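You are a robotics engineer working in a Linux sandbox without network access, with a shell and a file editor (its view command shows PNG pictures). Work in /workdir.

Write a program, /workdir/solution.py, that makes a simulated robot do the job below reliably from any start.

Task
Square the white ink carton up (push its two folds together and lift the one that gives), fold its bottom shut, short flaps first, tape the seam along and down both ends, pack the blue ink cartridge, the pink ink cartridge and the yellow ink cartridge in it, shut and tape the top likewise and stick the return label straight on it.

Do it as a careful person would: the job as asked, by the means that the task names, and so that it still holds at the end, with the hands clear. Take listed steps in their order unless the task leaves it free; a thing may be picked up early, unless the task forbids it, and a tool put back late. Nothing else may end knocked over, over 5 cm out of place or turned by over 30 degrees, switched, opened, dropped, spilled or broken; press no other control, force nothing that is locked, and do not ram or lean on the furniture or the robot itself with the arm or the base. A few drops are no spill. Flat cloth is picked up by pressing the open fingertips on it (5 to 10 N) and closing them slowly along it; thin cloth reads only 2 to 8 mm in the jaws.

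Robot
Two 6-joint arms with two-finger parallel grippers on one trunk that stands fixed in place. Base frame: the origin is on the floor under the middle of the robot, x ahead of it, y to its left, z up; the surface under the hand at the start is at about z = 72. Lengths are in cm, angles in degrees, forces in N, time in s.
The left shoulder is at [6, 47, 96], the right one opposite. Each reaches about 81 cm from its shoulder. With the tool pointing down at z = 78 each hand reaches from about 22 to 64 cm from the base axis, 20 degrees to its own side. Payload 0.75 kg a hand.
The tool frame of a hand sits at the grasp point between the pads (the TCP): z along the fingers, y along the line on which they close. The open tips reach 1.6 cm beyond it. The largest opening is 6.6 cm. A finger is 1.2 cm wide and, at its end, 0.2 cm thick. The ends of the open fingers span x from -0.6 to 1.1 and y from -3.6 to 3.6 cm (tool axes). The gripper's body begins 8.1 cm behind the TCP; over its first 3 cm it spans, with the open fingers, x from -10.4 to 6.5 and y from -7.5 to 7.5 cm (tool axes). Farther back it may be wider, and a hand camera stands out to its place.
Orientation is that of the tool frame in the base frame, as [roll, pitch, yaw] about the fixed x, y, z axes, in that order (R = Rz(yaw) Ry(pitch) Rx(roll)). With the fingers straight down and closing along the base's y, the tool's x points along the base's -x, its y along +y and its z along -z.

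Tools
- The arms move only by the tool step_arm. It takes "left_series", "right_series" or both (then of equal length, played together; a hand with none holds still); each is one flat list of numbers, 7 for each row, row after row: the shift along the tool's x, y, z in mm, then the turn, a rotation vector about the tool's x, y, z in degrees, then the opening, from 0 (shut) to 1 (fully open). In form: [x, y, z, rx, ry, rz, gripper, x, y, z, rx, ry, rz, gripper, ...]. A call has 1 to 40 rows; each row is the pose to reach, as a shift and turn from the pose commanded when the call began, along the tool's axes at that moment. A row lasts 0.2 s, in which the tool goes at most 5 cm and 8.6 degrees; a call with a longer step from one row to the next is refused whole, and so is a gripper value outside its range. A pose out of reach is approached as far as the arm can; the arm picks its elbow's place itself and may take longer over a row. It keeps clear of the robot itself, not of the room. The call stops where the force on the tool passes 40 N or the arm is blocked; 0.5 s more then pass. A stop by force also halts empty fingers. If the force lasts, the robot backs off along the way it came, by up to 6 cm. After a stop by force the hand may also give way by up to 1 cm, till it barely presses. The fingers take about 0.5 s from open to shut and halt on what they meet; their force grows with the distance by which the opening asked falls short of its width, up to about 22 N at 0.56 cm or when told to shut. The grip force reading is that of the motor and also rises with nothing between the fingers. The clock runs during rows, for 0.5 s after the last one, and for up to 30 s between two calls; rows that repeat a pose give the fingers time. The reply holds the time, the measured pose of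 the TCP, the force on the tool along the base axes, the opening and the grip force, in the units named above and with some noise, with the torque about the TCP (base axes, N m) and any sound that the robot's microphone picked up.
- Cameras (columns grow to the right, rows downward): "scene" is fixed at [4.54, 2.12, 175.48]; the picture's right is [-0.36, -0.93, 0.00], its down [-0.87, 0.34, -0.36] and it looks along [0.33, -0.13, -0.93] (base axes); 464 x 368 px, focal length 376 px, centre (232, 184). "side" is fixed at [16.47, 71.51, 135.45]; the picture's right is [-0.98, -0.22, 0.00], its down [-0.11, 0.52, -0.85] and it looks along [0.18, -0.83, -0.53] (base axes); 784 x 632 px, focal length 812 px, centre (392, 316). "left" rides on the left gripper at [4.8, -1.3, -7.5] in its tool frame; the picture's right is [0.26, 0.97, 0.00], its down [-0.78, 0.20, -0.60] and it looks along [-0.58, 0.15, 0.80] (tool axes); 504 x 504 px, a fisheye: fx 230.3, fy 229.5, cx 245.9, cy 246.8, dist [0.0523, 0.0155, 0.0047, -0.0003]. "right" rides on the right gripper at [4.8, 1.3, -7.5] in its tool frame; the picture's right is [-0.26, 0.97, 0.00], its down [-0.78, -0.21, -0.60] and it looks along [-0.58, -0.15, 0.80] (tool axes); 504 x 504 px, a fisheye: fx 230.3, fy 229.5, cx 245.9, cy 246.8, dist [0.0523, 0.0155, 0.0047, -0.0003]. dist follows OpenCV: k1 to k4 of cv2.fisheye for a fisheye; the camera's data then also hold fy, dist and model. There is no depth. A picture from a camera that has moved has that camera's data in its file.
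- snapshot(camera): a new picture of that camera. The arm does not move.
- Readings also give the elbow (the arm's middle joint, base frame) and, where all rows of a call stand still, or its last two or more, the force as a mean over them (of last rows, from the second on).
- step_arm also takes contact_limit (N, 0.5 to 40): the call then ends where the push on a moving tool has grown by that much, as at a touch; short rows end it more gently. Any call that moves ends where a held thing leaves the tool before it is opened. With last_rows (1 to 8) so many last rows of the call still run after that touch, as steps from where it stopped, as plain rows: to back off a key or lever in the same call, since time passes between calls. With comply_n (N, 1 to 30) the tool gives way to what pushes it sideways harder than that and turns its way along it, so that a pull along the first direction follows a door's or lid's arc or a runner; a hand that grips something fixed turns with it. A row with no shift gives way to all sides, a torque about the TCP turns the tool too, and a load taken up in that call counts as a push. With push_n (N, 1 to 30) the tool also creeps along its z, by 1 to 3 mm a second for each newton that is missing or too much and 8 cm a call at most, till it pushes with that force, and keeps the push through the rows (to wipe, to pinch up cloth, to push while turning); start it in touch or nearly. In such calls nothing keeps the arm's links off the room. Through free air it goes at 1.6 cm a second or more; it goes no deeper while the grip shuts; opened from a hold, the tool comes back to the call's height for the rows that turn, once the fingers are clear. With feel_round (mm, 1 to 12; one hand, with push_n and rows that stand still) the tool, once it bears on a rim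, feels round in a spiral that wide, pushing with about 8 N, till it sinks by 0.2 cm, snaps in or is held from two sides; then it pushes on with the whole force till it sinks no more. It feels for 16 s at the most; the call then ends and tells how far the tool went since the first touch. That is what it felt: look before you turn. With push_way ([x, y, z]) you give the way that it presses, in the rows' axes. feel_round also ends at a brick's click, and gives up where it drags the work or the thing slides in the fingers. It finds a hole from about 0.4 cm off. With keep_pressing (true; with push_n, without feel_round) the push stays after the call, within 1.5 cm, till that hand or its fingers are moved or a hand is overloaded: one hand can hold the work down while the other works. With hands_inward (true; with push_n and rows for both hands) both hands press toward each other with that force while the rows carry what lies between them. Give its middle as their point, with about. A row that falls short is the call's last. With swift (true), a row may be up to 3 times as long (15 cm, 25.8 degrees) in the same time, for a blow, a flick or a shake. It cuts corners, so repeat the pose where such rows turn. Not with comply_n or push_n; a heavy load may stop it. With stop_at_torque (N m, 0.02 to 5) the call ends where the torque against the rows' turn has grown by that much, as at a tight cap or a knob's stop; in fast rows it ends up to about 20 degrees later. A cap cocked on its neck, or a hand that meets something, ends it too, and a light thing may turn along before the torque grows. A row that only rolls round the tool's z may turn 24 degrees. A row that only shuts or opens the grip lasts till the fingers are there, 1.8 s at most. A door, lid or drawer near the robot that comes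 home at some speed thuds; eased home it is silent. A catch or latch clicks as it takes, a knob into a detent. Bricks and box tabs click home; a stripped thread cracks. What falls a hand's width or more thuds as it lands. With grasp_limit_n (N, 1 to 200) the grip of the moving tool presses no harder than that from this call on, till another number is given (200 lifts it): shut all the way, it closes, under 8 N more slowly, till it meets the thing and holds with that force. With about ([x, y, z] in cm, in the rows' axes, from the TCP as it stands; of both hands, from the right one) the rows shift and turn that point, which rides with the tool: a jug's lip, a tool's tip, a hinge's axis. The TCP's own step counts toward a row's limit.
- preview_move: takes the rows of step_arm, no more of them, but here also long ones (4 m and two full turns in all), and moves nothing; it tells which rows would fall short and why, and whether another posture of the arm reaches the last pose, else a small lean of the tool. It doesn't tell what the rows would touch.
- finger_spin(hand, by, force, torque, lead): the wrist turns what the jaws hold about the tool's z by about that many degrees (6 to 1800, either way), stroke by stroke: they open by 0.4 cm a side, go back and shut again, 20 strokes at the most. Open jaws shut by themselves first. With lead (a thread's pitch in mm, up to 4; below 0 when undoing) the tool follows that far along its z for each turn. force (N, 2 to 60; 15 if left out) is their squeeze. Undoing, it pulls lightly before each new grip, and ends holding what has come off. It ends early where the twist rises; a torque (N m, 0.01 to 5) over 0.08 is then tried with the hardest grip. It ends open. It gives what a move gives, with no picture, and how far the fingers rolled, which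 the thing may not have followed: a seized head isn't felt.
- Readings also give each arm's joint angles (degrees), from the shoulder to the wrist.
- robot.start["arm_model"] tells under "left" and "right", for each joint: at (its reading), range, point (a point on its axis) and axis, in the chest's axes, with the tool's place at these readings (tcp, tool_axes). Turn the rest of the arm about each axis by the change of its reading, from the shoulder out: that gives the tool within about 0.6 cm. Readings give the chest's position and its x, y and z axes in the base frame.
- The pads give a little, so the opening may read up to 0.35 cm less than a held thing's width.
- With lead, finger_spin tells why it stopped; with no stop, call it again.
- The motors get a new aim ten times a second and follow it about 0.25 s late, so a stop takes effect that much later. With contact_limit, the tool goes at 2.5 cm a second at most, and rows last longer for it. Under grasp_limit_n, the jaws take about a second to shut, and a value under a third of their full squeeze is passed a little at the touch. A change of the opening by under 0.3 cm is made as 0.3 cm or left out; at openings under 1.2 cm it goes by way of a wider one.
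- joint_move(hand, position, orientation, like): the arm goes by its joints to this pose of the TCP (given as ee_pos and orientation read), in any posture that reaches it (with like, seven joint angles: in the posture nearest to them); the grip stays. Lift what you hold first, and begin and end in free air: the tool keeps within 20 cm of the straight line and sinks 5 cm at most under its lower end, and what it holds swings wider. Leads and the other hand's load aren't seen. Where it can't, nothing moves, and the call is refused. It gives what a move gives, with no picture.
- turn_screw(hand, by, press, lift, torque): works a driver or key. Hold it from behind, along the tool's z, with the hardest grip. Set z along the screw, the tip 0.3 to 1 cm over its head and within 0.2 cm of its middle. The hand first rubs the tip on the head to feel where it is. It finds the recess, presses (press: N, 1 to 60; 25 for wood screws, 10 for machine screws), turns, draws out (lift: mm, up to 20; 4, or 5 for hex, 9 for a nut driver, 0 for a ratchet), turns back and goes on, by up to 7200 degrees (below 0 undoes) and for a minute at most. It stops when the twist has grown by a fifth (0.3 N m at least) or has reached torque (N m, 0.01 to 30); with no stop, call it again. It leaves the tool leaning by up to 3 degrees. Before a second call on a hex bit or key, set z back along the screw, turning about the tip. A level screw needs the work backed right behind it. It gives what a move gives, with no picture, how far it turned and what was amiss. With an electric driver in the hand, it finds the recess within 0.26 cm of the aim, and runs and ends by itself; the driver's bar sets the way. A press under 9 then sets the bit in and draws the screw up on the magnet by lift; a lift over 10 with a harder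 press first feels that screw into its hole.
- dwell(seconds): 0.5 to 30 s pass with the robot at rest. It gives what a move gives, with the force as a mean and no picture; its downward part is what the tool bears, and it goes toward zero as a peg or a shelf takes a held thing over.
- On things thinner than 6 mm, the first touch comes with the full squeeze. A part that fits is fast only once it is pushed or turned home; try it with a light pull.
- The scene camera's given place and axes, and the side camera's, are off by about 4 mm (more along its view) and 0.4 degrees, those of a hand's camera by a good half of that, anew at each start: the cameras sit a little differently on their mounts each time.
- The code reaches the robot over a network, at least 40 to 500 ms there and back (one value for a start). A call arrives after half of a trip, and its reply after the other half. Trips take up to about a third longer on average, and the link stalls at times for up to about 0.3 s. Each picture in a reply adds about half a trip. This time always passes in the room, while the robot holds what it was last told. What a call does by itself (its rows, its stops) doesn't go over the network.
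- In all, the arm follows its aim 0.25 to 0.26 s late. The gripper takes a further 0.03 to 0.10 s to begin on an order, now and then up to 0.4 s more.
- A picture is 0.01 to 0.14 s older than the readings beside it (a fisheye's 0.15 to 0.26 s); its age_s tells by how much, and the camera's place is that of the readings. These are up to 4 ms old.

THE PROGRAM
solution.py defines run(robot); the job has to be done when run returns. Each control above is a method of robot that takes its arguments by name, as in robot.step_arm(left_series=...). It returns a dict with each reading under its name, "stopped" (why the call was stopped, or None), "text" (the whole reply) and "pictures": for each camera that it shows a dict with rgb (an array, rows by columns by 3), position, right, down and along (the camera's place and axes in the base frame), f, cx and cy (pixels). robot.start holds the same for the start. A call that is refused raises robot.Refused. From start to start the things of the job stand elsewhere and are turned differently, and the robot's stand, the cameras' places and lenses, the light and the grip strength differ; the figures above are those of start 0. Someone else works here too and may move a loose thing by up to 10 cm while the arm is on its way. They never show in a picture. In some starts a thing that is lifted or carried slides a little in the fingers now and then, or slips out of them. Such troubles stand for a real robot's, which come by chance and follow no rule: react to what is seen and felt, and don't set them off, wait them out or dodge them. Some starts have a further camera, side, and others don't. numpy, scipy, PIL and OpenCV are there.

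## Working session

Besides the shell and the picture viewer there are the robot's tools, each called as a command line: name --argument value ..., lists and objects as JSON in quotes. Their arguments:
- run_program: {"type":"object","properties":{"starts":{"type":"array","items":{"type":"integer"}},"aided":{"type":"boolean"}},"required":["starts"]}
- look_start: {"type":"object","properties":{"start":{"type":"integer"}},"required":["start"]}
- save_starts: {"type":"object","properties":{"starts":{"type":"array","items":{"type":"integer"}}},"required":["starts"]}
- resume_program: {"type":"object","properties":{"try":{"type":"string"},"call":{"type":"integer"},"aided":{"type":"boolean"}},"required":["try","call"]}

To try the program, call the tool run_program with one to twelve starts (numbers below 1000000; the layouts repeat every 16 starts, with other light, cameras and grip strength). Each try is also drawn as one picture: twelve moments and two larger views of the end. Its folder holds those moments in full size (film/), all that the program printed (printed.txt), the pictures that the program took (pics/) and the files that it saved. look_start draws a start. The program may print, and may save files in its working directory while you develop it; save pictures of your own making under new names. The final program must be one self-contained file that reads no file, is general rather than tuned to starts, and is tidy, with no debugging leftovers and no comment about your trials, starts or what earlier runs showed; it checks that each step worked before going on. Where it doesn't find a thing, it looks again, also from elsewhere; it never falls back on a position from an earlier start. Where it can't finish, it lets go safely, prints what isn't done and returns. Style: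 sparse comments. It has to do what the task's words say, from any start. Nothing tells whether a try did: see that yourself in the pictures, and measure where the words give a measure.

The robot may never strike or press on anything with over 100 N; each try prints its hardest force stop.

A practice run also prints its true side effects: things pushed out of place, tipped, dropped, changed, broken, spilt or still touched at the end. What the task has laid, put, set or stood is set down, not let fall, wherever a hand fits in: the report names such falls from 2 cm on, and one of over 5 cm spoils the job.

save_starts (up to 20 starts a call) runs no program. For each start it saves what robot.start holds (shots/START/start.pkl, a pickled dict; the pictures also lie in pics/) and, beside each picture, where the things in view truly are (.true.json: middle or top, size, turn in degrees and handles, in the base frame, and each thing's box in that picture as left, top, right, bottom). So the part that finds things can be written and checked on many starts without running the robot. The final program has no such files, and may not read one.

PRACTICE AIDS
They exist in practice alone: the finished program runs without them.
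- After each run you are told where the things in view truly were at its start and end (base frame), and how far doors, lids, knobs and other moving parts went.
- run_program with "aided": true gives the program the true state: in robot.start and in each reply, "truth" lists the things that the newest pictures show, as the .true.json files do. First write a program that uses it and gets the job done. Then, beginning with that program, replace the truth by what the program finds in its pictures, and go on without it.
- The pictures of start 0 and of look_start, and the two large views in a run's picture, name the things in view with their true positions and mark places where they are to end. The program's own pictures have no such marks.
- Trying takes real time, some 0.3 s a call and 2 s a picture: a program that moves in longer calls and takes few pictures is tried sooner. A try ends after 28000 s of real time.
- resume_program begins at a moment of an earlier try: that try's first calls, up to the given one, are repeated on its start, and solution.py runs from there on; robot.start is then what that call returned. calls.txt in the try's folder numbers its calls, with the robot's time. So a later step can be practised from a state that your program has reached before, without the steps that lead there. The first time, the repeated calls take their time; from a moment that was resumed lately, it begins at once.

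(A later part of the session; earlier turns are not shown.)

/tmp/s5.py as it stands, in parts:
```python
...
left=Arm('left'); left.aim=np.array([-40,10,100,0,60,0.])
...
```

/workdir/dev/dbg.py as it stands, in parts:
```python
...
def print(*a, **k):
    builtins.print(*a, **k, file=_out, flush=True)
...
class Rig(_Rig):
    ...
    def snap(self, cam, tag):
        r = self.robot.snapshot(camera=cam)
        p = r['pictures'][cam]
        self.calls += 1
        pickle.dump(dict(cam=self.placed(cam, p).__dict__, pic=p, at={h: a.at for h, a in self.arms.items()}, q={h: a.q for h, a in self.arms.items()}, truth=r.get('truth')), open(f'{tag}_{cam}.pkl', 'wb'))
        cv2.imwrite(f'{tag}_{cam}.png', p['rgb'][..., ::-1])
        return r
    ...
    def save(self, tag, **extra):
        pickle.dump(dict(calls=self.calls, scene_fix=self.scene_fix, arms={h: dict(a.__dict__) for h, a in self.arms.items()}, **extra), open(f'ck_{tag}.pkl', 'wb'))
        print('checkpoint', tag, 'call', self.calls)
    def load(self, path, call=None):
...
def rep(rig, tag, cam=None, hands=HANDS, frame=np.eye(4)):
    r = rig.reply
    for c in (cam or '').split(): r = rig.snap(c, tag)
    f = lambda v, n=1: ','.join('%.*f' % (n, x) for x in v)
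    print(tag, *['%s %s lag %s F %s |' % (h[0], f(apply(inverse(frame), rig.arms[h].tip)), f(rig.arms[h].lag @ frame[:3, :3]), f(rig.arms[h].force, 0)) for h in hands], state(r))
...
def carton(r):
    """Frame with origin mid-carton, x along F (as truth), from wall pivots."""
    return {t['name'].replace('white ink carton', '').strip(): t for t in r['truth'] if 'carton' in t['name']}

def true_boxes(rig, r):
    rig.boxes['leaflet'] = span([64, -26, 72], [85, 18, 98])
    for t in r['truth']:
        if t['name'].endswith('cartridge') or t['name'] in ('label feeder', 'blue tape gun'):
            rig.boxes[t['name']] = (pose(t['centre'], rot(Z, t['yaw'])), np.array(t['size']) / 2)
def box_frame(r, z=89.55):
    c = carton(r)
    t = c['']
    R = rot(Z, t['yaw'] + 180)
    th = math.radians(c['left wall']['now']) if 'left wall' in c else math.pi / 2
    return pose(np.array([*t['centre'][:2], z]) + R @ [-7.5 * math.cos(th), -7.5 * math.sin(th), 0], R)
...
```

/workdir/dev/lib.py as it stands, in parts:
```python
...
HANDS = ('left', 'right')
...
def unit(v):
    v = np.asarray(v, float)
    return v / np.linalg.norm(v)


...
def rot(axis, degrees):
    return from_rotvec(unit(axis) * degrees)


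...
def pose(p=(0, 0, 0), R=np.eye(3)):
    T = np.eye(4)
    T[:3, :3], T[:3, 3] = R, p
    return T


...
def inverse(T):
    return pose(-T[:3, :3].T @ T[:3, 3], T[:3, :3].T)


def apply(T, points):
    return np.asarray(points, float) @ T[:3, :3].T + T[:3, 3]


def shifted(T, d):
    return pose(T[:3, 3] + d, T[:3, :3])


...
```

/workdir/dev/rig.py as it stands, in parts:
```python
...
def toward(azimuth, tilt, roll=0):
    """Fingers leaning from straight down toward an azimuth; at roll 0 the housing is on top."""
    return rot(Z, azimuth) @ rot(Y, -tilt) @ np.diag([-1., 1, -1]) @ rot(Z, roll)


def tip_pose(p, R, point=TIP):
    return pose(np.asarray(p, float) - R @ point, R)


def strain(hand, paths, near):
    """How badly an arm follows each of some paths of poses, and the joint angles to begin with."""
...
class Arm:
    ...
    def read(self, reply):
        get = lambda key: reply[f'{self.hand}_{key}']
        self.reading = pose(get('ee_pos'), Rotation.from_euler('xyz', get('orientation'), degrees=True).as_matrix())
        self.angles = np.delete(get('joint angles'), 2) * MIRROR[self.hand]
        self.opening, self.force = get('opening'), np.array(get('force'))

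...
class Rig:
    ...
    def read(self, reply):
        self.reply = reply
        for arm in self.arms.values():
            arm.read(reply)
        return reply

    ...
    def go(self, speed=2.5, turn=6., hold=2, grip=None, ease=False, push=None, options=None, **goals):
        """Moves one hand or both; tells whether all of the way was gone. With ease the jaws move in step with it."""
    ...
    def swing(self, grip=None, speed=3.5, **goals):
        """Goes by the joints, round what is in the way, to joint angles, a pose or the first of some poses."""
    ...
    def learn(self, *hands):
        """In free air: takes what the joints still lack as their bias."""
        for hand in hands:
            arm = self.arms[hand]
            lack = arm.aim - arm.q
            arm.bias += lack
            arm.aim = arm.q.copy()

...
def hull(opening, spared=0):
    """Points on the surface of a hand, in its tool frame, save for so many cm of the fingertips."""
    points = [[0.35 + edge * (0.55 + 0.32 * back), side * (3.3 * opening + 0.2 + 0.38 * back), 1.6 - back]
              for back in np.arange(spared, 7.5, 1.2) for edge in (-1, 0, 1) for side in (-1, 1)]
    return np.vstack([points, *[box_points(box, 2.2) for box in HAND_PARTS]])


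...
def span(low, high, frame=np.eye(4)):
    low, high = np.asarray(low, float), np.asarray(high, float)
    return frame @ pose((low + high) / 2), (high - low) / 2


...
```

```bash
cd /workdir; cat dev/calib.py dev/dbg.py; cat dev/go.sh dev/o.sh dev/last.sh
```

```text
PARKED = {'left': np.array([12., -30, 112, 0, 85, 0]), 'right': np.array([-12., -30, 112, 0, 85, 0])}
SURVEY = [(-7, -15, 128, 0, 55, -100), (0, -5, 125, 45, 55, -90), (15, 5, 118, 55, 50, -20), (28, 2, 118, 30, 35, 40),
          (36, 22, 71, 0, 92, 115), (42, 8, 100, 0, 55, 10), (48, 4, 118, -50, 50, 70), (22, -15, 128, -35, 60, 125)]
GRAIN_SCALE = 6
GRAIN_GRID = np.dstack(np.meshgrid(np.arange(16, 92, 1 / GRAIN_SCALE), np.arange(-76, 76, 1 / GRAIN_SCALE), TABLE, indexing='ij'))
FINGER_CORNERS = np.array([[0.9, -3.3, 1.6], [0.9, 3.3, 1.6]])


def blur(image, sigma):
    return cv2.GaussianBlur(image, (0, 0), sigma)


def is_wood(rgb):
    hue, saturation, value = cv2.split(cv2.cvtColor(rgb, cv2.COLOR_RGB2HSV))
    return (hue > 11) & (hue < 33) & (saturation > 75) & (value > 50)


def grain(camera):
    """The table's grain as seen from straight above, and where it is seen."""
    image = camera.sample(GRAIN_GRID)
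    mask = cv2.morphologyEx(is_wood(image).astype(np.uint8), cv2.MORPH_CLOSE, np.ones((3, 3)))
    mask = cv2.erode(mask, np.ones((7, 7))).astype(np.float32)
    rays = camera.T[:3, 3] - GRAIN_GRID
    mask *= rays[..., 2] / (rays**2).sum(2) * camera.focal[0] > 2
    smooth = lambda a, sigma: blur(a * mask, sigma) / (blur(mask, sigma) + 1e-3)
    shade = np.log(image[..., :2].astype(np.float32).sum(2) + 20)
    bands = smooth(shade, 1) - smooth(shade, 6)
    return bands / np.sqrt(smooth(bands**2, 12) + 1e-5) * mask, mask


def match_grain(view, chart, half, search):
    """Places in a view, the same places in the chart, and weights that are low along the grain."""
    found = []
    padded = np.pad(chart[0], search)
    for i in range(half, view[0].shape[0] - half, 20):
        for j in range(half, view[0].shape[1] - half, 20):
            patch = np.s_[i - half:i + half + 1, j - half:j + half + 1]
            if view[1][patch].mean() < 0.6 or chart[1][patch].mean() < 0.5:
                continue
            region = padded[i - half:i + half + 1 + 2 * search, j - half:j + half + 1 + 2 * search]
            scores = cv2.matchTemplate(region, view[0][patch], cv2.TM_CCORR_NORMED)
            _, top, _, (v, u) = cv2.minMaxLoc(scores)
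            if top < 0.35 or min(u, v) == 0 or max(u, v) == 2 * search:
                continue
            n = scores[u - 1:u + 2, v - 1:v + 2]
            cross = (n[0, 0] + n[2, 2] - n[0, 2] - n[2, 0]) / 4
            curvature = -np.array([[n[0, 1] + n[2, 1] - 2 * top, cross], [cross, n[1, 0] + n[1, 2] - 2 * top]])
            sharp, axes = np.linalg.eigh(curvature)
            if sharp[0] > 1e-6:
                d = np.linalg.solve(curvature, [(n[2, 1] - n[0, 1]) / 2, (n[1, 2] - n[1, 0]) / 2]).clip(-1, 1)
                d = np.append(d + [u - search, v - search], 0) / GRAIN_SCALE
                found.append((GRAIN_GRID[i, j], GRAIN_GRID[i, j] + d, (axes * (sharp / sharp[1])**0.75) @ axes.T * top))
    return [np.array(column) for column in zip(*found)]


def finger_corners(views):
    """The pixels of the open fingers' corners: they are what stays dark in all views."""
    bright = np.max([view.rgb.max(2) for view in views], 0).astype(np.float32)
    found = []
    for corner in FINGER_CORNERS:
        u, v = views[0].project(apply(views[0].T @ inverse(views[0].in_hand), corner)).round().astype(int)
        window = cv2.resize(bright[v - 25:v + 25, u - 25:u + 25], None, fx=4, fy=4)
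        rows, columns = np.nonzero(window < np.percentile(window, [8, 60]).mean())
        k = np.argmax(-np.sign(corner[1]) * columns - 1.5 * rows)
        found.append((np.array([columns[k], rows[k]]) + 0.5) / 4 - 0.5 + [u - 25, v - 25])
    return np.array(found)


def fit_arms(scene, views):
    """Joint offsets, camera mounts and the scene camera's error that make all views of the grain agree."""
    scale = np.r_[[0.4] * 6, np.tile(np.r_[[1] * 3, [3] * 3, [0.25] * 6], 2)]
    corners = {hand: finger_corners([view for view in views if view.name == hand]) for hand in HANDS}
    given = scene.T

    def place(u):
        x = u * scale
        arms = {hand: (p[:6], nudge(p[6:])) for hand, p in zip(HANDS, x[6:].reshape(2, 12))}
        scene.T = given @ nudge(x)
        for view in views:
            view.tool = chain(view.name, view.angles + arms[view.name][0])[0]
            view.T = view.tool @ arms[view.name][1] @ view.in_hand
        return arms

    def residuals(u):
        place(u)
        errors = [np.einsum('nij,nj->ni', weights, (view.on_plane(seen, Z * TABLE) - scene.on_plane(charted, Z * TABLE))[:, :2]).ravel() / spread
                  for view, seen, charted, weights in pairs]
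        for hand in HANDS:
            view = next(view for view in views if view.name == hand)
            errors += [(view.project(apply(view.tool, FINGER_CORNERS)) - corners[hand]).ravel() / 3] * 12
        return np.concatenate(errors + [u / 2] * 4)

    u = np.zeros(len(scale))
    for half, search, spread in ((30, 40, 1.), (30, 18, 0.4), (22, 7, 0.25), (20, 3, 0.2)):
        chart, pairs = grain(scene), []
        for view in views:
            found = match_grain(grain(view), chart, half, search)
            if found:
                pairs.append((view, view.project(found[0]), scene.project(found[1]), found[2]))
        u = least_squares(residuals, u, loss='cauchy', max_nfev=15).x
        arms = place(u)
    counts = {hand: sum(len(p[1]) for p in pairs if p[0].name == hand) for hand in HANDS}
    good = min(counts.values()) > 100 and np.median(np.abs(residuals(u))) * spread < 0.05
    print(counts, np.median(np.abs(residuals(u))) * spread, (u * scale)[:6], '\n', (u * scale)[6:].reshape(2, 12))
    place(u)
    return good, arms, inverse(given) @ scene.T


def calibrate(rig):
    rig.go(**PARKED, grip={'left': 1, 'right': 1}, speed=4, hold=1)
    scene, views = rig.picture('scene'), []
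    for angles in SURVEY:
        rig.go(**{hand: angles * MIRROR[hand] for hand in HANDS}, speed=4, hold=1)
        views += [rig.picture(hand) for hand in HANDS]
    good, arms, rig.scene_fix = fit_arms(scene, views)
    for hand, arm in rig.arms.items():
        arm.offset, arm.mount = arms[hand]
        arm.aim = arm.aim + arm.offset
    return good


import pickle, builtins, os
np.set_printoptions(precision=2, suppress=True, linewidth=200)
_out = open('out.txt', 'w')
def print(*a, **k):
    builtins.print(*a, **k, file=_out, flush=True)
_Rig = Rig
class Rig(_Rig):
    calls = -1
    ignore = ()
    def read(self, r):
        self.calls += 1
        with open('replies.txt', 'a') as f: f.write('#%d\n' % self.calls + r['text'] + '\n\n')
        extra = [l[:170] for l in r['text'].split('\n') if l and not re.match(r'(left|right)_|chest|stops so far|time_s|(left|right) joints allow|picture', l)]
        if extra and self.calls: print('  !!', self.calls, extra)
        return super().read(r)
    def plan(self, goals, speed, turn):
        rows = super().plan(goals, speed, turn)
        for h in goals:
            Q = np.array([r[h] for r in rows])
            if overrun(Q).any(): print('  !! limits', h, Q.min(0), Q.max(0))
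            P = np.array([apply(chain(h, q)[0], hull(self.arms[h].grip)) for q in Q])
            boxes = {'platform': (pose([-10, 0, 80]), np.array([25, 70, 3.5]))}
            for t in self.reply.get('truth') or []:
                if t['name'].endswith('cartridge') or t['name'] == 'label feeder':
                    boxes[t['name']] = (pose(t['centre'], rot(Z, t['yaw'])), np.array(t['size']) / 2)
            for n, b in boxes.items():
                c = clearance(P, b)
                if c.min() < 0.3 and n not in self.ignore: print('  !! near', h, n, '%.1f' % c.min())
        return rows
    def snap(self, cam, tag):
        r = self.robot.snapshot(camera=cam)
        p = r['pictures'][cam]
        self.calls += 1
        pickle.dump(dict(cam=self.placed(cam, p).__dict__, pic=p, at={h: a.at for h, a in self.arms.items()}, q={h: a.q for h, a in self.arms.items()}, truth=r.get('truth')), open(f'{tag}_{cam}.pkl', 'wb'))
        cv2.imwrite(f'{tag}_{cam}.png', p['rgb'][..., ::-1])
        return r
    def picture(self, cam):
        return self.placed(cam, self.snap(cam, 'p%03d' % (self.calls + 1))['pictures'][cam])
    def save(self, tag, **extra):
        pickle.dump(dict(calls=self.calls, scene_fix=self.scene_fix, arms={h: dict(a.__dict__) for h, a in self.arms.items()}, **extra), open(f'ck_{tag}.pkl', 'wb'))
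        print('checkpoint', tag, 'call', self.calls)
    def load(self, path, call=None):
        d = pickle.load(open('/workdir/runs/' + path, 'rb'))
        for h, a in self.arms.items():
            for k in set(d['arms'][h]) - {'reading', 'angles', 'opening', 'force'}: setattr(a, k, d['arms'][h][k])
        self.calls, self.scene_fix = d['calls'], d['scene_fix']
        if call:
            self.calls = call
            for a in self.arms.values(): a.restart()
        return d
SHORT = {'left wall': 'LW', 'right wall': 'RW', 'back wall': 'BW', 'left bottom flap': 'lb', 'right bottom flap': 'rb', 'front bottom flap': 'fb', 'back bottom flap': 'bb', 'left top flap': 'lt', 'right top flap': 'rt', 'front top flap': 'ft', 'back top flap': 'bt'}
def state(r):
    s = ''
    for t in sorted(r.get('truth') or [], key=lambda t: t['name']):
        n = t['name'].replace('white ink carton', '').strip()
        if n in SHORT and round(t['now']) and n not in ('back wall', 'right wall'): s += ' %s=%d' % (SHORT[n], round(t['now']))
        elif n == '': s += ' C=%s/%d/%d' % (t['centre'], t['yaw'], t['tilt'])
    return s
def rep(rig, tag, cam=None, hands=HANDS, frame=np.eye(4)):
    r = rig.reply
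    for c in (cam or '').split(): r = rig.snap(c, tag)
    f = lambda v, n=1: ','.join('%.*f' % (n, x) for x in v)
    print(tag, *['%s %s lag %s F %s |' % (h[0], f(apply(inverse(frame), rig.arms[h].tip)), f(rig.arms[h].lag @ frame[:3, :3]), f(rig.arms[h].force, 0)) for h in hands], state(r))
def thing(r, name):
    for t in r['truth']:
        if t['name'] == name: return t
def flat_frame(r):
    t = thing(r, 'white ink carton inside')
    R = rot(Z, t['yaw'] + 90)
    return pose(np.array([*t['top'][:2], 72]) + R @ X * 4.5, R)
def gun_state(rig, r):
    t = thing(r, 'blue tape gun')
    if t: print('   gun', t['centre'], t['yaw'], t['tilt'], 'in tool', apply(inverse(rig.right.at), [t['centre'], t.get('handles', [t['centre']])[0]]).ravel())
def gunpose(p, psi, lam):
    t = rot(Z, psi) @ X
    l = math.radians(lam)
    u = -(math.cos(l) * Z + math.sin(l) * t); v = -(math.cos(l) * t - math.sin(l) * Z)
    return pose(p, np.column_stack([u, v, np.cross(u, v)]))
CAM = {'right': pose([4.8, 1.3, -7.5], Rotation.from_matrix(np.column_stack([[-0.26, 0.97, 0.00], [-0.78, -0.21, -0.60], [-0.58, -0.15, 0.80]])).as_matrix()),
       'left': pose([4.8, -1.3, -7.5], Rotation.from_matrix(np.column_stack([[0.26, 0.97, 0.00], [-0.78, 0.20, -0.60], [-0.58, 0.15, 0.80]])).as_matrix())}
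def look_pose(hand, eye, at, up=Z, lift=22):
    eye = np.asarray(eye, float)
    along = unit(np.asarray(at, float) - eye)
    down = unit(-np.asarray(up, float) + along * np.dot(up, along))
    return pose(eye, np.column_stack([np.cross(down, along), down, along]) @ rot(X, -lift)) @ inverse(CAM[hand])

def carton(r):
    """Frame with origin mid-carton, x along F (as truth), from wall pivots."""
    return {t['name'].replace('white ink carton', '').strip(): t for t in r['truth'] if 'carton' in t['name']}

def true_boxes(rig, r):
    rig.boxes['leaflet'] = span([64, -26, 72], [85, 18, 98])
    for t in r['truth']:
        if t['name'].endswith('cartridge') or t['name'] in ('label feeder', 'blue tape gun'):
            rig.boxes[t['name']] = (pose(t['centre'], rot(Z, t['yaw'])), np.array(t['size']) / 2)
def box_frame(r, z=89.55):
    c = carton(r)
    t = c['']
    R = rot(Z, t['yaw'] + 180)
    th = math.radians(c['left wall']['now']) if 'left wall' in c else math.pi / 2
    return pose(np.array([*t['centre'][:2], z]) + R @ [-7.5 * math.cos(th), -7.5 * math.sin(th), 0], R)
ORI = [(a, t, r) for a in range(-180, 180, 15) for t in (0, 10, 20, 30, 45, 60, 75) for r in range(-180, 180, 30) if t or r == 0]
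RS = np.array([tip_pose([0, 0, 0], toward(*o)) for o in ORI])
def fixed(arm, tips, boxes, spared=1.2, dislike=0):
    paths = np.array([pose(p) for p in tips]) @ RS[:, None]
    k, cost = choose(arm, paths, boxes, skin=hull(0, spared), dislike=dislike)
    print(arm.hand, 'orientation', ORI[k], round(cost, 2))
    return RS[k]
def gun_in_tool(rig, r):
    t = thing(r, 'blue tape gun')
    c, h = apply(inverse(rig.right.at), [t['centre'], t['handles'][0]])
    side = np.sign(c[1] - h[1])
    d = c - h
    u = unit([d[0], 0, d[2]])
    v = side * Y
    R = np.column_stack([u, v, np.cross(u, v)])
    a = math.degrees(math.atan2(d @ v, d @ u) - math.atan2(1.75, 9.35))
    R = R @ rot(Z, a)
    return pose(c - R @ [-13.75, 5.1, 0], R)
class GunTest:
    def __init__(s, rig, C):
        s.rig, s.C = rig, C
        s.psi = math.degrees(math.atan2(C[1, 0], C[0, 0]))
        s.refit()
    def refit(s):
        rig = s.rig
        s.GT = gun_in_tool(rig, rig.snap('scene', 'g'))
        rig.right.point = s.GT[:3, 3]
    def P(s, x, z, lam, y=0):
        G = gunpose(apply(s.C, [x, y, z]), s.psi, lam)
        return G @ inverse(s.GT)
    def R(s, t, c='side'):
        rig, C = s.rig, s.C
        G = inverse(C) @ rig.right.at @ s.GT
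        line = '%s roller %s F %s op %.2f' % (t, G[:3, 3], np.round(rig.right.force @ C[:3, :3], 1), rig.right.opening)
        for k in c.split(): r = rig.snap(k, t)
        if c and thing(r, 'blue tape gun'):
            G = inverse(C) @ rig.right.at @ gun_in_tool(rig, r)
            line += ' | true %s lean %.0f side %.0f' % (G[:3, 3], math.degrees(math.atan2(-G[0, 0], -G[2, 0])), math.degrees(math.asin(G[1, 0])))
            line += ' ' + ' '.join(x for x in state(r).split() if x[:2] in ('fb', 'bb', 'LW')) + ' '.join(x['name'] for x in r['truth'] if 'tape' in x['name'] and 'gun' not in x['name'])
        print(line)
def heard(rig, what):
    return bool(re.search(r'heard:.*\b' + what, rig.reply['text']))
def true_C(r):
    """Carton frame, upside down: origin mid-walls."""
    return box_frame(r, carton(r)['']['centre'][2])
#!/bin/bash
cd /workdir; cat dev/lib.py dev/rig.py dev/calib.py dev/dbg.py "$@" > solution.py; python3 -m py_compile solution.py
cat $(ls -d /workdir/runs/* | sort -V | tail -1)/out.txt
#!/bin/bash
ls -d /workdir/runs/* | sort -V | tail -1
```

```bash
cd /workdir; for f in e13 e19 e20 e25 e31 e33 e34 e35; do echo "#### $f"; cat dev/$f.py; done
```

```text
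#### e13
def run(robot):
    rig = Rig(robot)
    rig.load('023_start11/ck_a60.pkl')
    C = pose([47.8, 0, 72])
    PL = lambda y, z, t=28: C @ tip_pose([-2.3, y, z], toward(-90, t, -90))
    PR = lambda y, z, t=31: C @ tip_pose([-2.4, y, z], toward(90, t, 90))
    def R(t, c=None):
        rep(rig, t, c, frame=C)
    arc = lambda a, r=15: PR(-10 - r * math.cos(math.radians(a)), .2 + r * math.sin(math.radians(a)))
    rig.go(left=PL(12.3, .1, 42), turn=3)
    R('tilt', 'scene')
    for a, r in ((70, 13.5), (80, 13.5), (88, 13.5)):
        ok = rig.go(right=arc(a, r), speed=.8)
        R('a%d' % a, 'scene')
        if not ok: break
    rig.save('a90')
    R('a3', 'side')
    for a in (75, 60, 50, 40, 30, 20):
        rig.go(right=arc(a, 14), speed=.8)
        R('b%d' % a, 'scene')
    rig.go(right=arc(20, 18), speed=.8)
    R('free', 'scene')
    rig.read(robot.dwell(seconds=10))
    R('free10', 'side')
#### e19
def standing(r):
    c = carton(r)
    t = c['']
    th = c['left wall']['now']
    F = pose([*t['centre'][:2], 72], rot(Z, t['yaw'] + 90))
    side = 15 * np.array([math.sin(math.radians(th)), -math.cos(math.radians(th)), 0])
    return apply(F, [11 * Y, -11 * Y + side]), th
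def run(robot):
    rig = Rig(robot)
    rig.load('033_start11/ck_a90.pkl', 83)
    def R(t, c='scene'):
        rep(rig, t, c)
    rig.go(left=shifted(rig.left.goal, [0, -5, 16]), right=shifted(rig.right.goal, [0, -3, 14]), speed=1.5)
    G = toward(10, 90, -90)
    true_boxes(rig, rig.snap('scene', 's0'))
    rig.boxes['carton'] = span([37, -24, 72], [62.5, 13, 81.5])
    P = lambda p, up, yaw=0: pose(p, rot(Z, yaw) @ rot(Y, up) @ G)
    T = P([38.3, -5.6, 80.5], 22)
    path = [shifted(T, -T[:3, 2] * 6), T, P([39.5, -5.6, 97], 22), P([42, -5.6, 101], 55), P([44, -4, 99], 90, -20)]
    rig.swing(right=path, left=PARKED['left'], grip={'right': .8})
    rig.learn('right')
    rig.go(right=T, speed=1)
    rig.go(right=P([39.0, -5.6, 86], 22), speed=.6, grip={'right': .3})
    rig.go(right=P([39.0, -5.6, 90], 22), speed=.6, grip={'right': 0})
    R('shut', 'side')
    print(rig.right.opening)
    rig.go(right=path[2:], speed=1.5, turn=4)
    R('hang', 'side')
    print(rig.right.q)
    rig.go(right=P([44, -4, 96], 90, -20), speed=.6)
    R('down', 'side')
    rig.jaws(right=.5)
    rig.go(right=shifted(rig.right.goal, -rig.right.goal[:3, 2] * 7))
    R('stood', 'side')
    rig.save('stood')
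    (a, b), th = standing(rig.snap('scene', 's'))
    print(a, b, th)
    rig.boxes['carton'] = span([-8, -17, 0], [8, 17, 25.5], pose((a + b) / 2, rot(Z, -10)))
    mid, az = (a + b) / 2, math.degrees(math.atan2(*(a - b)[1::-1]))
    def hands(theta, back, mid, az, z=84):
        s, c = math.sin(math.radians(theta)), math.cos(math.radians(theta))
        half = math.hypot(22 + 15 * c, 15 * s) / 2
        aF = math.degrees(math.atan2(15 * s, 22 + 15 * c))
        out = {}
        for h, way in (('right', az), ('left', az + 180)):
            corner = mid - rot(Z, way) @ X * half
            bis = way + (theta / 2 - aF)
            depth = 1.65 / math.tan(math.radians(theta / 2))
            out[h] = tip_pose(corner + rot(Z, bis) @ X * (depth - back) + Z * (z - 72), toward(bis, 65))
        return out
    rig.swing(**hands(th, 8, mid, az, 92), grip={'left': .5, 'right': .5})
    rig.go(**hands(th, 7, mid, az))
    rig.learn(*HANDS)
    R('pre', 'scene')
    for th2 in (th, 70, 90, 110, 125, 135):
        rig.go(**hands(th2, 0, mid, az), speed=.8)
        R('t%d' % th2, 'scene')
    for th2 in (110, 95, 80):
        rig.go(**hands(th2, 0, mid, az), speed=.8)
        R('b%d' % th2, 'scene')
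    rig.go(**hands(80, 4, mid, az))
    R('free', 'side')
    rig.save('square')
#### e20
def run(robot):
    rig = Rig(robot)
    rig.load('037_start11/ck_square.pkl')
    r = rig.snap('scene', 's0')
    true_boxes(rig, r)
    C = box_frame(r); print(C)
    def R(t, c='scene'):
        rep(rig, t, c, frame=C)
    rig.boxes['carton'] = span([-11.5, -8, -18], [11.5, 8, 8], C)
    side = {'left': 1, 'right': -1}
    arc = lambda h, a, r=4.7: apply(C, [side[h] * (10.85 - r * math.sin(math.radians(a))), 0, r * math.cos(math.radians(a))])
    boxes = [span([-11, 7.1, -10], [11, 7.5, 7.6], C), span([-11, -7.5, -10], [11, -7.1, 7.6], C), span([-11, -7.5, -10], [-10.7, 7.5, 0], C), span([10.7, -7.5, -10], [11, 7.5, 0], C)]
    G = {h: fixed(rig.arms[h], [arc(h, a) for a in (-40, 0, 45, 90, 132)], boxes + [span([-side[h] * 6 - 6, -20, -10], [-side[h] * 6 + 6, 20, 30], C)]) for h in HANDS}
    P = lambda a, r=4.7, up=0: {h: pose(arc(h, a, r) + Z * up) @ G[h] for h in HANDS}
    rig.swing(**{h: [P(-45, 7)[h], P(0)[h], P(132)[h]] for h in HANDS}, grip={'left': 0, 'right': 0})
    rig.learn(*HANDS)
    R('pre', 'side')
    for a in (0, 30, 60, 90):
        rig.go(**P(a), speed=1.2)
        R('a%d' % a)
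    rig.go(**P(60, 7), speed=1.2); R('back')
    for a in (90, 110, 132):
        rig.go(**P(a), speed=1.2)
        R('a%d' % a, 'scene side' if a == 132 else 'scene')
    rig.go(**P(90, up=9), speed=1.5); R('up', 'side')
    rig.read(robot.dwell(seconds=10)); R('later')
    rig.save('short')
#### e25
def run(robot):
    rig = Rig(robot)
    rig.load('042_start11/ck_short.pkl')
    r = rig.snap('scene', 's0')
    true_boxes(rig, r)
    C = box_frame(r, 89.35)
    def R(t, c='scene'):
        rep(rig, t, c, frame=C)
    rig.boxes['carton'] = span([-11.5, -8, -18], [11.5, 8, 8], C)
    W = {'left': C, 'right': C @ pose(R=rot(Z, 180))}
    boxes = [span([-11, 7.1, -10], [11, 7.5, 7.9], C), span([-11, -7.5, -10], [11, -7.1, 7.9], C)]
    options = [(yaw + flip, tilt, y) for yaw in (-20, -10, 0, 10, 20) for flip in (90, -90) for tilt in (0, 8, 16) for y in (-2, -1, 0, 1, 2)]
    P = lambda h, o, x, z: W[h] @ tip_pose([x, o[2], z], toward(o[0], o[1]))
    O = {}
    for h in HANDS:
        k, cost = choose(rig.arms[h], [[P(h, o, *p) for p in ((8.8, 6), (8.8, -2.6), (10.6, -2.6))] for o in options], boxes, 1, dislike=[abs(abs(o[0]) - 90) / 100 + abs(o[2]) / 20 for o in options])
        O[h] = options[k]; print(h, O[h], cost)
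    at = lambda x, z: {h: P(h, O[h], x, z) for h in HANDS}
    rig.swing(**at(8.8, 10), grip={'left': 1, 'right': 1})
    rig.learn(*HANDS)
    rig.go(**at(8.8, -2.7), speed=1.2, push={h: -4 * Z for h in HANDS})
    R('in')
    rig.go(**at(10.5, -2.7), speed=.3, grip={'left': .26, 'right': .26}, ease=True)
    R('closed', 'scene side'); print(rig.left.opening, rig.right.opening)
    rig.read(robot.dwell(seconds=6))
    rig.go(**at(10.3, 0), speed=.8, grip={'left': .4, 'right': .4}, push={h: 0 * Z for h in HANDS})
    rig.go(**at(10.3, 10))
    R('up')
    C = box_frame(rig.snap('scene', 's1'), 89.75)
    side = {'left': 1, 'right': -1}
    arc = lambda h, a, r=5: apply(C, [0, side[h] * (7.35 - r * math.sin(math.radians(a)) + .3 * math.cos(math.radians(a))), r * math.cos(math.radians(a)) + .2 * math.sin(math.radians(a))])
    G = {h: fixed(rig.arms[h], [arc(h, a) for a in (-40, 0, 45, 90)], [span([-11, -7.5, -18], [11, 7.5, 0], C), span([-30, -side[h] * 20 - 20, -10], [30, -side[h] * 20 + 20, 30], C)], spared=2.4) for h in HANDS}
    P = lambda a, r=5, up=0: {h: pose(arc(h, a, r) + Z * up) @ G[h] for h in HANDS}
    rig.swing(**{h: [P(-45, 7)[h], P(0)[h], P(90)[h]] for h in HANDS}, grip={'left': 0, 'right': 0})
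    rig.learn(*HANDS)
    for a in (-10, 15, 30, 45, 60, 75, 90, 97):
        rig.go(**P(a), speed=1)
        R('a%d' % a, 'scene')
        if np.linalg.norm(rig.right.lag) > 3.5: return
    rig.read(robot.dwell(seconds=6))
    rig.go(**{h: [P(60, 5.5)[h], P(30, 7)[h], P(20, 13)[h]] for h in HANDS}, speed=1.5); R('up', 'side')
    rig.save('long')
#### e31
def run(robot):
    rig = Rig(robot)
    rig.load('044_start11/ck_long.pkl')
    r = rig.snap('scene', 's0')
    true_boxes(rig, r)
    C = box_frame(r, 89.9)
    D = pose([42, -8, 89.9], rot(Z, 142))
    rig.boxes['carton'] = span([-11.5, -8, -18], [11.5, 8, 5], C)
    W = {'left': np.eye(4), 'right': pose(R=rot(Z, 180))}
    hands = lambda C, out, tilt=22: {h: C @ W[h] @ tip_pose([11.6 + out, 0, -4], toward(180, tilt)) for h in HANDS}
    way = [blend(C, D, s) for s in np.linspace(0, 1, 7)]
    for h in HANDS: print(strain(h, np.array([hands(w, 0)[h] for w in way]), rig.arms[h].aim))
    rig.swing(**{h: [hands(C, 3)[h]] + [hands(w, 0)[h] for w in way] for h in HANDS}, grip={'left': 1, 'right': 1})
    rig.learn(*HANDS)
    rig.go(**hands(C, -.7), speed=.8)
    for k, w in enumerate(way):
        rig.go(**hands(w, -.7), speed=1.2, turn=3, hold=1)
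        rep(rig, 'c%d' % k, 'scene', frame=w)
        B = inverse(w) @ box_frame(rig.snap('scene', 'x'), 89.9)
        print('   off', B[:3, 3], rotvec(B[:3, :3]), rig.left.q, rig.right.q)
    rig.go(**hands(D, 3))
    C = box_frame(rig.snap('scene', 's1'), 89.9); print(C)
    rig.boxes['carton'] = span([-11.5, -8, -18], [11.5, 8, 5], C)
    G = pose([65.15, -52.9, 74.9], rot(Z, -2))
    HOLD = inverse(pose([15.9, 3.4, 10.1], np.array([[.79, 0, .613], [0, -1, 0], [.613, 0, -.79]])))
    options = [(yaw, less) for yaw in range(-6, 7, 2) for less in (0, 4, 8)]
    Ts = [pose(apply(G @ HOLD, [0, 0, 0]), rot(Z, yaw) @ (G @ HOLD)[:3, :3] @ rot(Y, -less)) for yaw, less in options]
    cost = strain('right', np.array([[shifted(T, Z * z) for z in (12, 6, 0)] for T in Ts]), rig.right.aim)[0] + [abs(y) / 10 + l / 20 for y, l in options]
    k = cost.argmin(); T = Ts[k]
    print(options[k], cost.round(1), postures('right', T), T)
    rig.swing(right=[shifted(T, Z * 12), T], left=PARKED['left'], grip={'right': .7})
    rig.go(right=shifted(T, Z * 4)); rig.learn('right')
    rig.go(right=T, speed=1)
    rep(rig, 'at', 'right side')
    rig.jaws(right=0, wait=3)
    rig.go(right=shifted(T, Z * 14), speed=1)
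    print(rig.right.opening, rig.right.q, rig.right.lag)
    r = rig.snap('scene', 'g'); gun_state(rig, r); print(gun_in_tool(rig, r)); rig.snap('side', 'g'); rig.snap('right', 'g')
    rig.save('gun', C=C)
#### e33
def run(robot):
    rig = Rig(robot)
    rig.load('050_start11/ck_gun.pkl')
    r = rig.snap('scene', 's0')
    true_boxes(rig, r); del rig.boxes['blue tape gun']
    C = box_frame(r, 90.1)
    g = GunTest(rig, C); P, R = g.P, g.R
    rig.boxes['carton'] = span([-11.5, -8, -18], [11.5, 8, 5], C)
    rig.right.load, rig.right.load_at = 5, apply(g.GT, [-12, 5, 0])
    rig.right.cargo = apply(g.GT, box_points(span([-16, -1.2, -2.9], [1.2, 11.5, 2.9]), 3))
    L = lambda x, z: C @ tip_pose([x, 0, z], toward(180, 40))
    t = C[:3, 0]
    rig.swing(left=[L(5, 9), L(5, 0)], grip={'left': 1})
    rig.learn('left')
    rig.go(left=L(5, 0), speed=1)
    rig.go(left=L(5, 0), push={'left': -14 * Z})
    rig.swing(right=[P(-16, 3, -15), P(-12.4, -4.5, -15), P(0, 1.2, 0), P(12, 1.2, 55)], speed=2.5)
    rig.go(right=P(-15, -3.5, -15), speed=1); rig.learn('right')
    g.refit()
    rig.save('pre', C=C)
    rig.go(right=P(-12.6, -3.5, -15), speed=.5, hold=1)
    for f in range(2, 20, 2):
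        rig.go(right=P(-12.6, -3.5, -15), push={'right': f * t}, hold=1)
        R('f%d' % f, 'scene')
        if heard(rig, 'rip'): break
    rig.go(right=P(-12.6, -.3, -15), push={'right': (f + 2) * t}, speed=.5, hold=1)
    R('up')
    rig.go(right=[P(-12.6, .6, -12), P(-12, 1.5, -8), P(-10.6, 1.5, -5)], push={'right': 0 * t}, speed=.5, hold=1)
    R('over')
    g.refit()
    rig.go(right=P(-10.6, 1.35, -5), push={'right': -8 * Z}, hold=1)
    R('on')
    rig.go(right=P(-3, 1.35, 5), speed=.6, hold=1)
    R('along')
    g.refit()
    N = lambda z: pose(apply(C, [4, -5.6, z])) @ tip_pose([0, 0, 0], toward(-90, 40, -90))
    rig.go(left=L(6, 4), push={'left': 0 * Z})
    rig.go(left=N(3), grip={'left': 0})
    rig.go(left=N(0), speed=1)
    rig.go(left=N(0), push={'left': -14 * Z})
    rig.go(right=P(4, 1.35, 25), speed=.7, hold=1)
    R('mid')
    g.refit()
    rig.go(right=P(10.6, 1.35, 45), speed=.7, hold=1)
    R('end')
    g.refit()
    rig.save('end', C=C)
    rig.go(right=[P(11.6, 1.4, 50), P(12.7, .6, 58), P(12.8, -1, 63)], push={'right': 0 * t}, speed=.5, hold=1)
    R('round', 'scene')
    for f in range(2, 20, 2):
        rig.go(right=P(12.6, -1, 63), push={'right': -f * t}, hold=1)
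        R('e%d' % f, 'scene')
        if heard(rig, 'rip') or f >= 10: break
    for z in (-3, -5):
        rig.go(right=P(12.6, z, 63), speed=.5, hold=1)
        R('z%d' % z, 'scene')
    rig.save('down', C=C)
    for lam in (52, 44, 36, 28):
        rig.go(right=P(12.6, -5, lam), speed=1, hold=1)
        R('l%d' % lam, 'scene')
        if heard(rig, 'snap'): break
    rig.go(right=P(15, -5, 40), push={'right': 0 * Z}, speed=.6)
    rig.go(right=P(16, 6, 40))
    rig.go(right=P(0, 14, 0, 12), left=N(6), push={'left': 0 * Z})
    R('done', 'side scene')
    rig.save('done', C=C)
#### e34
def run(robot):
    rig = Rig(robot)
    C = rig.load('052_start11/ck_end.pkl')['C']
    g = GunTest(rig, C); P, R = g.P, g.R
    r = rig.snap('scene', 's0')
    true_boxes(rig, r); del rig.boxes['blue tape gun']
    t = C[:3, 0]
    N = lambda z: pose(apply(C, [4, -5.6, z])) @ tip_pose([0, 0, 0], toward(-90, 40, -90))
    rig.go(right=[P(11.8, 1.4, 50), P(13, .6, 58), P(13.2, -1.3, 65)], push={'right': 0 * t}, speed=.5, hold=1)
    R('round', 'scene')
    rig.go(right=P(12.6, -1.3, 65), push={'right': -7 * t}, hold=2)
    R('e', 'scene')
    for z in (-3.5, -6):
        rig.go(right=P(12.6, z, 65), speed=.5, hold=1)
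        R('z%d' % z, 'scene')
    for lam in (50, 42, 34, 26):
        rig.go(right=P(12.6, -6, lam), speed=1, hold=1, push={'right': -4 * t})
        R('l%d' % lam, 'scene')
        if heard(rig, 'snap'): break
    rig.go(right=P(15.5, -5, 40), push={'right': 0 * Z}, speed=.6)
    rig.go(right=P(16, 6, 40), left=N(8), push={'left': 0 * Z})
    rig.boxes['carton'] = span([-11.5, -8, -18], [11.5, 8, 0], C)
    G = pose([65.15, -52.9, 74.9], rot(Z, -8))
    T = lambda z, tilt: shifted(G, Z * z) @ pose([-18.6, 3.4, 0]) @ pose(R=rot(Y, tilt)) @ pose([18.6, -3.4, 0]) @ inverse(g.GT)
    rig.swing(right=[T(20, 30), T(9.5, 30), T(0, 0)], left=look_pose('left', apply(C, [24, -10, 10]), apply(C, [11, 0, -3])), grip={'left': 1})
    rig.snap('left', 'look'); rig.snap('scene', 'look')
    g.refit()
    print(rig.right.q)
    rig.go(right=[T(9.5, 30), T(5, 15), T(0, 0)], speed=1, turn=3)
    r = rig.snap('scene', 'put'); gun_state(rig, r); print(rig.right.q, rig.right.lag)
    rig.right.load, rig.right.cargo, rig.right.point = 0, np.zeros((0, 3)), TIP
    rig.jaws(right=.75)
    rig.go(right=rig.right.goal @ pose([0, 0, -12]), speed=1.5)
    r = rig.snap('scene', 'left'); gun_state(rig, r)
    rig.save('taped')
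#### e35
def run(robot):
    rig = Rig(robot)
    rig.load('053_start11/ck_taped.pkl')
    r = rig.snap('scene', 's0')
    true_boxes(rig, r)
    C = box_frame(r, 84.5)
    D = pose([37, -1, 84.5], rot(Z, 97))
    rig.boxes['carton'] = span([-11.5, -8, -13], [11.5, 8, 6], C)
    W = {'left': np.eye(4), 'right': pose(R=rot(Z, 180))}
    hands = lambda C, out, tilt=25: {h: C @ W[h] @ tip_pose([11.7 + out, 0, 0], toward(180, tilt)) for h in HANDS}
    def R(t, w):
        rep(rig, t, 'scene', frame=w)
        r = rig.snap('scene', 'x'); c = carton(r)
        print('    ', {k: apply(inverse(w), c[k]['centre']) for k in ('', 'left wall', 'back wall') if k in c})
    way = [blend(C, D, s) for s in np.linspace(0, 1, 4)]
    rig.swing(**{h: [shifted(hands(C, 3)[h], 8 * Z), hands(C, 3)[h]] + [hands(w, 0)[h] for w in way] for h in HANDS}, grip={'left': 1, 'right': 1})
    rig.go(**hands(C, 2))
    rig.learn(*HANDS)
    rig.go(**hands(C, -1), speed=.8)
    R('clamp', C)
    up = lambda C: shifted(C, 3 * Z)
    rig.go(**hands(up(C), -1), speed=.8)
    R('up', up(C))
    rig.read(robot.dwell(seconds=5))
    R('dwell', up(C))
    for k, w in enumerate(way[1:]):
        rig.go(**hands(up(w), -1), speed=1.2, turn=3, hold=1)
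        R('c%d' % k, up(w))
    rig.go(**hands(D, -1), speed=.8)
    R('down', D)
    rig.go(**hands(D, 3))
    rig.save('mid')
```

View /workdir/start0/pics/000_scene.png

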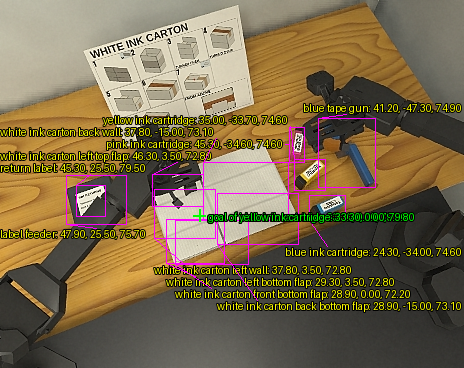

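View /workdir/start0/pics/000_side.png

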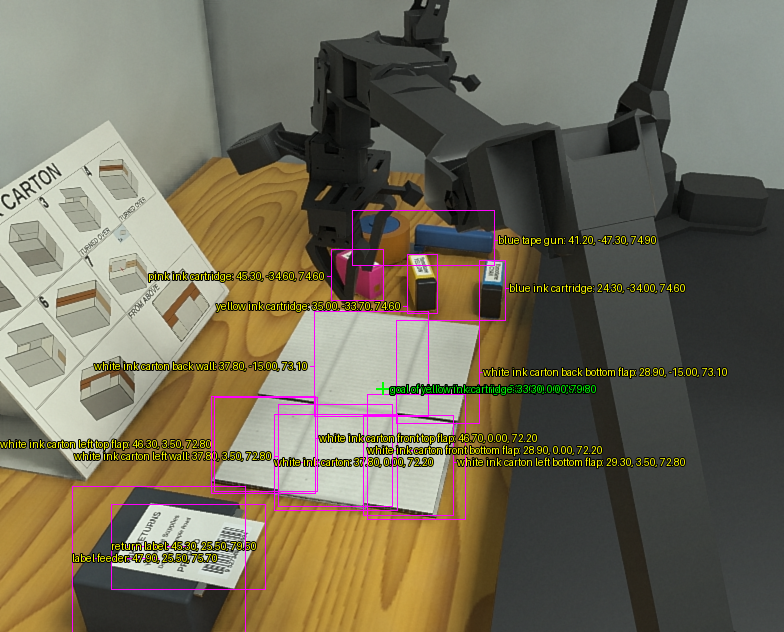

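```bash
cd /workdir; cat > /tmp/s9.py <<'EOF'
exec(open('/workdir/dev/lib.py').read()); exec(open('/workdir/dev/rig.py').read())
np.set_printoptions(precision=0, suppress=True, linewidth=200)
def straddle(corner, way, tilt, roll, opening, back=0):
    depth = 3.3*opening
    return tip_pose(corner + rot(Z, way) @ X * (depth - back), toward(way, tilt, roll))
def flip_paths(centre, diag, sign, sense, roll, t0=20, t1=20, opening=.7, n=13, skew=10.6):
    out = {}
    axis = rot(Z, diag) @ X
    for h, way in (('right', diag), ('left', diag + 180)):
        corner = -rot(Z, way) @ X * 13.5
        path = []
        for s in np.linspace(0, 1, n):
            tilt = 90 - (t0 + (-t1 - t0) * (1 - math.cos(math.pi * s)) / 2)
            z = np.interp(s, [0, .12, .6, 1], [84.65, 91, 91, 77.7])
            path.append(pose([*centre, z], rot(axis, sense * 180 * s)) @ straddle(corner, way + sign * skew, tilt, roll[h], opening))
        out[h] = np.array(path)
    return out
for centre in ((40,-8),(42,-2),(38,0)):
  for diag in (70, 90, 100, 112):
    for sign in (1,-1):
      best=[]
      for sense in (1, -1):
        for r in (0, 180):
            P = flip_paths(centre, diag, sign, sense, {'left': r, 'right': r})
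            c = {h: float(strain(h, P[h], np.zeros(6))[0]) for h in HANDS}
            low = {h: min(apply(T, hull(.7))[:, 2].min() for T in P[h]) for h in HANDS}
            best.append('%+d r%3d L %4.1f R %4.1f low %.1f' % (sense, r, c['left'], c['right'], min(low.values())))
      print(centre, diag, sign, ' | '.join(best))
EOF
python3 /tmp/s9.py
```

```text
(40, -8) 70 1 +1 r  0 L  3.4 R  1.0 low 70.7 | +1 r180 L  3.2 R  1.5 low 74.9 | -1 r  0 L  5.5 R 24.2 low 70.7 | -1 r180 L  4.9 R 23.7 low 74.9
(40, -8) 70 -1 +1 r  0 L  2.5 R  3.4 low 70.7 | +1 r180 L  3.1 R  3.7 low 74.9 | -1 r  0 L  1.2 R  3.5 low 70.7 | -1 r180 L  1.0 R  3.2 low 74.9
(40, -8) 90 1 +1 r  0 L  0.9 R  0.6 low 70.7 | +1 r180 L  0.8 R  1.2 low 74.9 | -1 r  0 L  0.9 R  1.2 low 70.7 | -1 r180 L  0.8 R  1.1 low 74.9
(40, -8) 90 -1 +1 r  0 L  0.7 R  0.8 low 70.7 | +1 r180 L  1.0 R  0.8 low 74.9 | -1 r  0 L  1.1 R  1.1 low 70.7 | -1 r180 L  1.0 R  0.9 low 74.9
(40, -8) 100 1 +1 r  0 L  1.1 R  0.8 low 70.7 | +1 r180 L  1.1 R  3.2 low 74.9 | -1 r  0 L  0.9 R  1.0 low 70.7 | -1 r180 L  1.0 R  0.9 low 74.9
(40, -8) 100 -1 +1 r  0 L  1.1 R  0.9 low 70.7 | +1 r180 L  0.7 R  0.9 low 74.9 | -1 r  0 L  2.3 R  3.0 low 70.7 | -1 r180 L  2.2 R  0.8 low 74.9
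(40, -8) 112 1 +1 r  0 L  9.7 R  1.5 low 70.7 | +1 r180 L  5.4 R  6.9 low 74.9 | -1 r  0 L  1.1 R  1.3 low 70.7 | -1 r180 L 24.9 R  0.7 low 74.9
(40, -8) 112 -1 +1 r  0 L 25.1 R  1.1 low 70.7 | +1 r180 L  0.9 R  1.5 low 74.9 | -1 r  0 L  5.6 R  6.7 low 70.7 | -1 r180 L 10.0 R  1.5 low 74.9
(42, -2) 70 1 +1 r  0 L  2.7 R  2.0 low 70.7 | +1 r180 L  2.7 R  1.0 low 74.9 | -1 r  0 L  6.4 R  4.8 low 70.7 | -1 r180 L  4.2 R  5.0 low 74.9
(42, -2) 70 -1 +1 r  0 L  2.0 R  3.0 low 70.7 | +1 r180 L  4.3 R  2.9 low 74.9 | -1 r  0 L  1.3 R  1.3 low 70.7 | -1 r180 L  0.9 R  1.5 low 74.9
(42, -2) 90 1 +1 r  0 L  0.9 R  0.6 low 70.7 | +1 r180 L  0.8 R  1.2 low 74.9 | -1 r  0 L  1.0 R  1.1 low 70.7 | -1 r180 L  0.7 R  1.0 low 74.9
(42, -2) 90 -1 +1 r  0 L  0.7 R  0.8 low 70.7 | +1 r180 L  1.1 R  0.7 low 74.9 | -1 r  0 L  1.1 R  1.1 low 70.7 | -1 r180 L  1.0 R  0.7 low 74.9
(42, -2) 100 1 +1 r  0 L  1.0 R  0.8 low 70.7 | +1 r180 L  1.0 R  1.8 low 74.9 | -1 r  0 L  0.9 R  0.9 low 70.7 | -1 r180 L  0.9 R  0.8 low 74.9
(42, -2) 100 -1 +1 r  0 L  0.8 R  1.0 low 70.7 | +1 r180 L  0.8 R  1.0 low 74.9 | -1 r  0 L  2.1 R  1.8 low 70.7 | -1 r180 L  1.8 R  0.9 low 74.9
(42, -2) 112 1 +1 r  0 L  4.5 R  1.9 low 70.7 | +1 r180 L  3.8 R  5.9 low 74.9 | -1 r  0 L  1.2 R  1.4 low 70.7 | -1 r180 L  5.7 R  0.9 low 74.9
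(42, -2) 112 -1 +1 r  0 L  5.8 R  2.5 low 70.7 | +1 r180 L  0.9 R  2.6 low 74.9 | -1 r  0 L  4.9 R  7.9 low 70.7 | -1 r180 L  5.6 R  4.0 low 74.9
(38, 0) 70 1 +1 r  0 L  1.1 R  5.6 low 70.7 | +1 r180 L  1.3 R  1.1 low 74.9 | -1 r  0 L  3.6 R  5.5 low 70.7 | -1 r180 L  1.2 R  6.1 low 74.9
(38, 0) 70 -1 +1 r  0 L  1.1 R  5.0 low 70.7 | +1 r180 L  3.7 R  4.4 low 74.9 | -1 r  0 L  1.0 R  3.0 low 70.7 | -1 r180 L  0.7 R  5.5 low 74.9
(38, 0) 90 1 +1 r  0 L  0.9 R  0.6 low 70.7 | +1 r180 L  0.9 R  1.0 low 74.9 | -1 r  0 L  0.9 R  1.2 low 70.7 | -1 r180 L  0.8 R  1.1 low 74.9
(38, 0) 90 -1 +1 r  0 L  0.6 R  0.9 low 70.7 | +1 r180 L  1.0 R  0.9 low 74.9 | -1 r  0 L  1.2 R  0.9 low 70.7 | -1 r180 L  1.1 R  0.8 low 74.9
(38, 0) 100 1 +1 r  0 L  1.3 R  0.7 low 70.7 | +1 r180 L  1.3 R  1.4 low 74.9 | -1 r  0 L  1.0 R  1.0 low 70.7 | -1 r180 L  1.1 R  0.9 low 74.9
(38, 0) 100 -1 +1 r  0 L  0.9 R  0.9 low 70.7 | +1 r180 L  1.0 R  0.8 low 74.9 | -1 r  0 L  4.0 R  1.3 low 70.7 | -1 r180 L  3.7 R  0.7 low 74.9
(38, 0) 112 1 +1 r  0 L  6.5 R  1.2 low 70.7 | +1 r180 L  4.9 R  4.3 low 74.9 | -1 r  0 L  3.5 R  1.1 low 70.7 | -1 r180 L 24.9 R  0.7 low 74.9
(38, 0) 112 -1 +1 r  0 L 25.7 R  1.1 low 70.7 | +1 r180 L  1.1 R  1.4 low 74.9 | -1 r  0 L  5.7 R  4.2 low 70.7 | -1 r180 L  7.7 R  1.3 low 74.9
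```

```bash
cd /workdir; cat > dev/e36.py <<'EOF'
def run(robot):
    rig = Rig(robot)
    rig.load('053_start11/ck_taped.pkl')
    r = rig.snap('scene', 's0')
    true_boxes(rig, r)
    C = box_frame(r, 84.65)
    if C[1, 0] < 0: C = C @ pose(R=rot(Z, 180))
    print(C)
    rig.boxes['carton'] = span([-11.5, -8, -13], [11.5, 8, 6], C)
    corner = np.array([11.15, -7.65, 0])
    op = .7
    def hands(C, tilt=70, back=0):
        out = {}
        for h, W in (('left', np.eye(4)), ('right', pose(R=rot(Z, 180)))):
            out[h] = C @ W @ tip_pose(corner + rot(Z, 135) @ X * (3.3 * op - back), toward(135, tilt, 180))
        return out
    def R(t, w, cam='scene'):
        rep(rig, t, cam, frame=w)
        r = rig.snap('scene', 'x'); c = carton(r)
        print('    ', {k: apply(inverse(w), c[k]['centre']) for k in ('', 'left wall', 'back wall') if k in c}, rig.left.q, rig.right.q)
    d = unit(corner)
    az = math.degrees(math.atan2(*(C[:3, :3] @ d)[1::-1]))
    D = pose([40, -4, 84.65], rot(Z, 90 - az) @ C[:3, :3])
    sense = 1
    def F(s):
        z = np.interp(s, [0, .12, .6, 1], [84.65, 91, 91, 77.9])
        return pose([40, -4, z], rot(Y, sense * 180 * s) @ D[:3, :3]), 70 + 40 * (1 - math.cos(math.pi * s)) / 2
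    path = [hands(*F(s)) for s in np.linspace(0, 1, 13)]
    full = {h: [hands(C, back=6)[h], hands(C)[h], hands(D)[h]] + [p[h] for p in path] for h in HANDS}
    for h in HANDS: print(strain(h, np.array(full[h]), rig.arms[h].aim))
    rig.swing(**full, grip={'left': op, 'right': op})
    rig.learn(*HANDS)
    rig.go(**hands(C), speed=1)
    sq = lambda C, f: {'left': -f * C[:3, :3] @ d, 'right': f * C[:3, :3] @ d}
    rig.go(**hands(C), push=sq(C, 10))
    R('clamp', C, 'scene side')
    rig.go(**hands(D), push=sq(D, 10), speed=1.2, turn=3)
    R('turned', D)
    rig.save('turned')
    rig.go(**hands(shifted(D, 5 * Z)), speed=1)
    R('up', shifted(D, 5 * Z), 'scene side')
    if carton(rig.snap('scene', 'x'))['']['centre'][2] < 87: return
    for k in range(3):
        rig.go(**{h: [p[h] for p in path[1 + 4 * k:5 + 4 * k]] for h in HANDS}, speed=1.5, turn=5)
        R('f%d' % k, F((k + 1) / 3)[0], 'scene side')
    rig.go(**hands(F(1)[0], 110, back=5), push=sq(D, 0))
    R('free', F(1)[0], 'scene side')
    rig.save('upright')
EOF
dev/go.sh dev/e36.py
```

```text
(no output)
```

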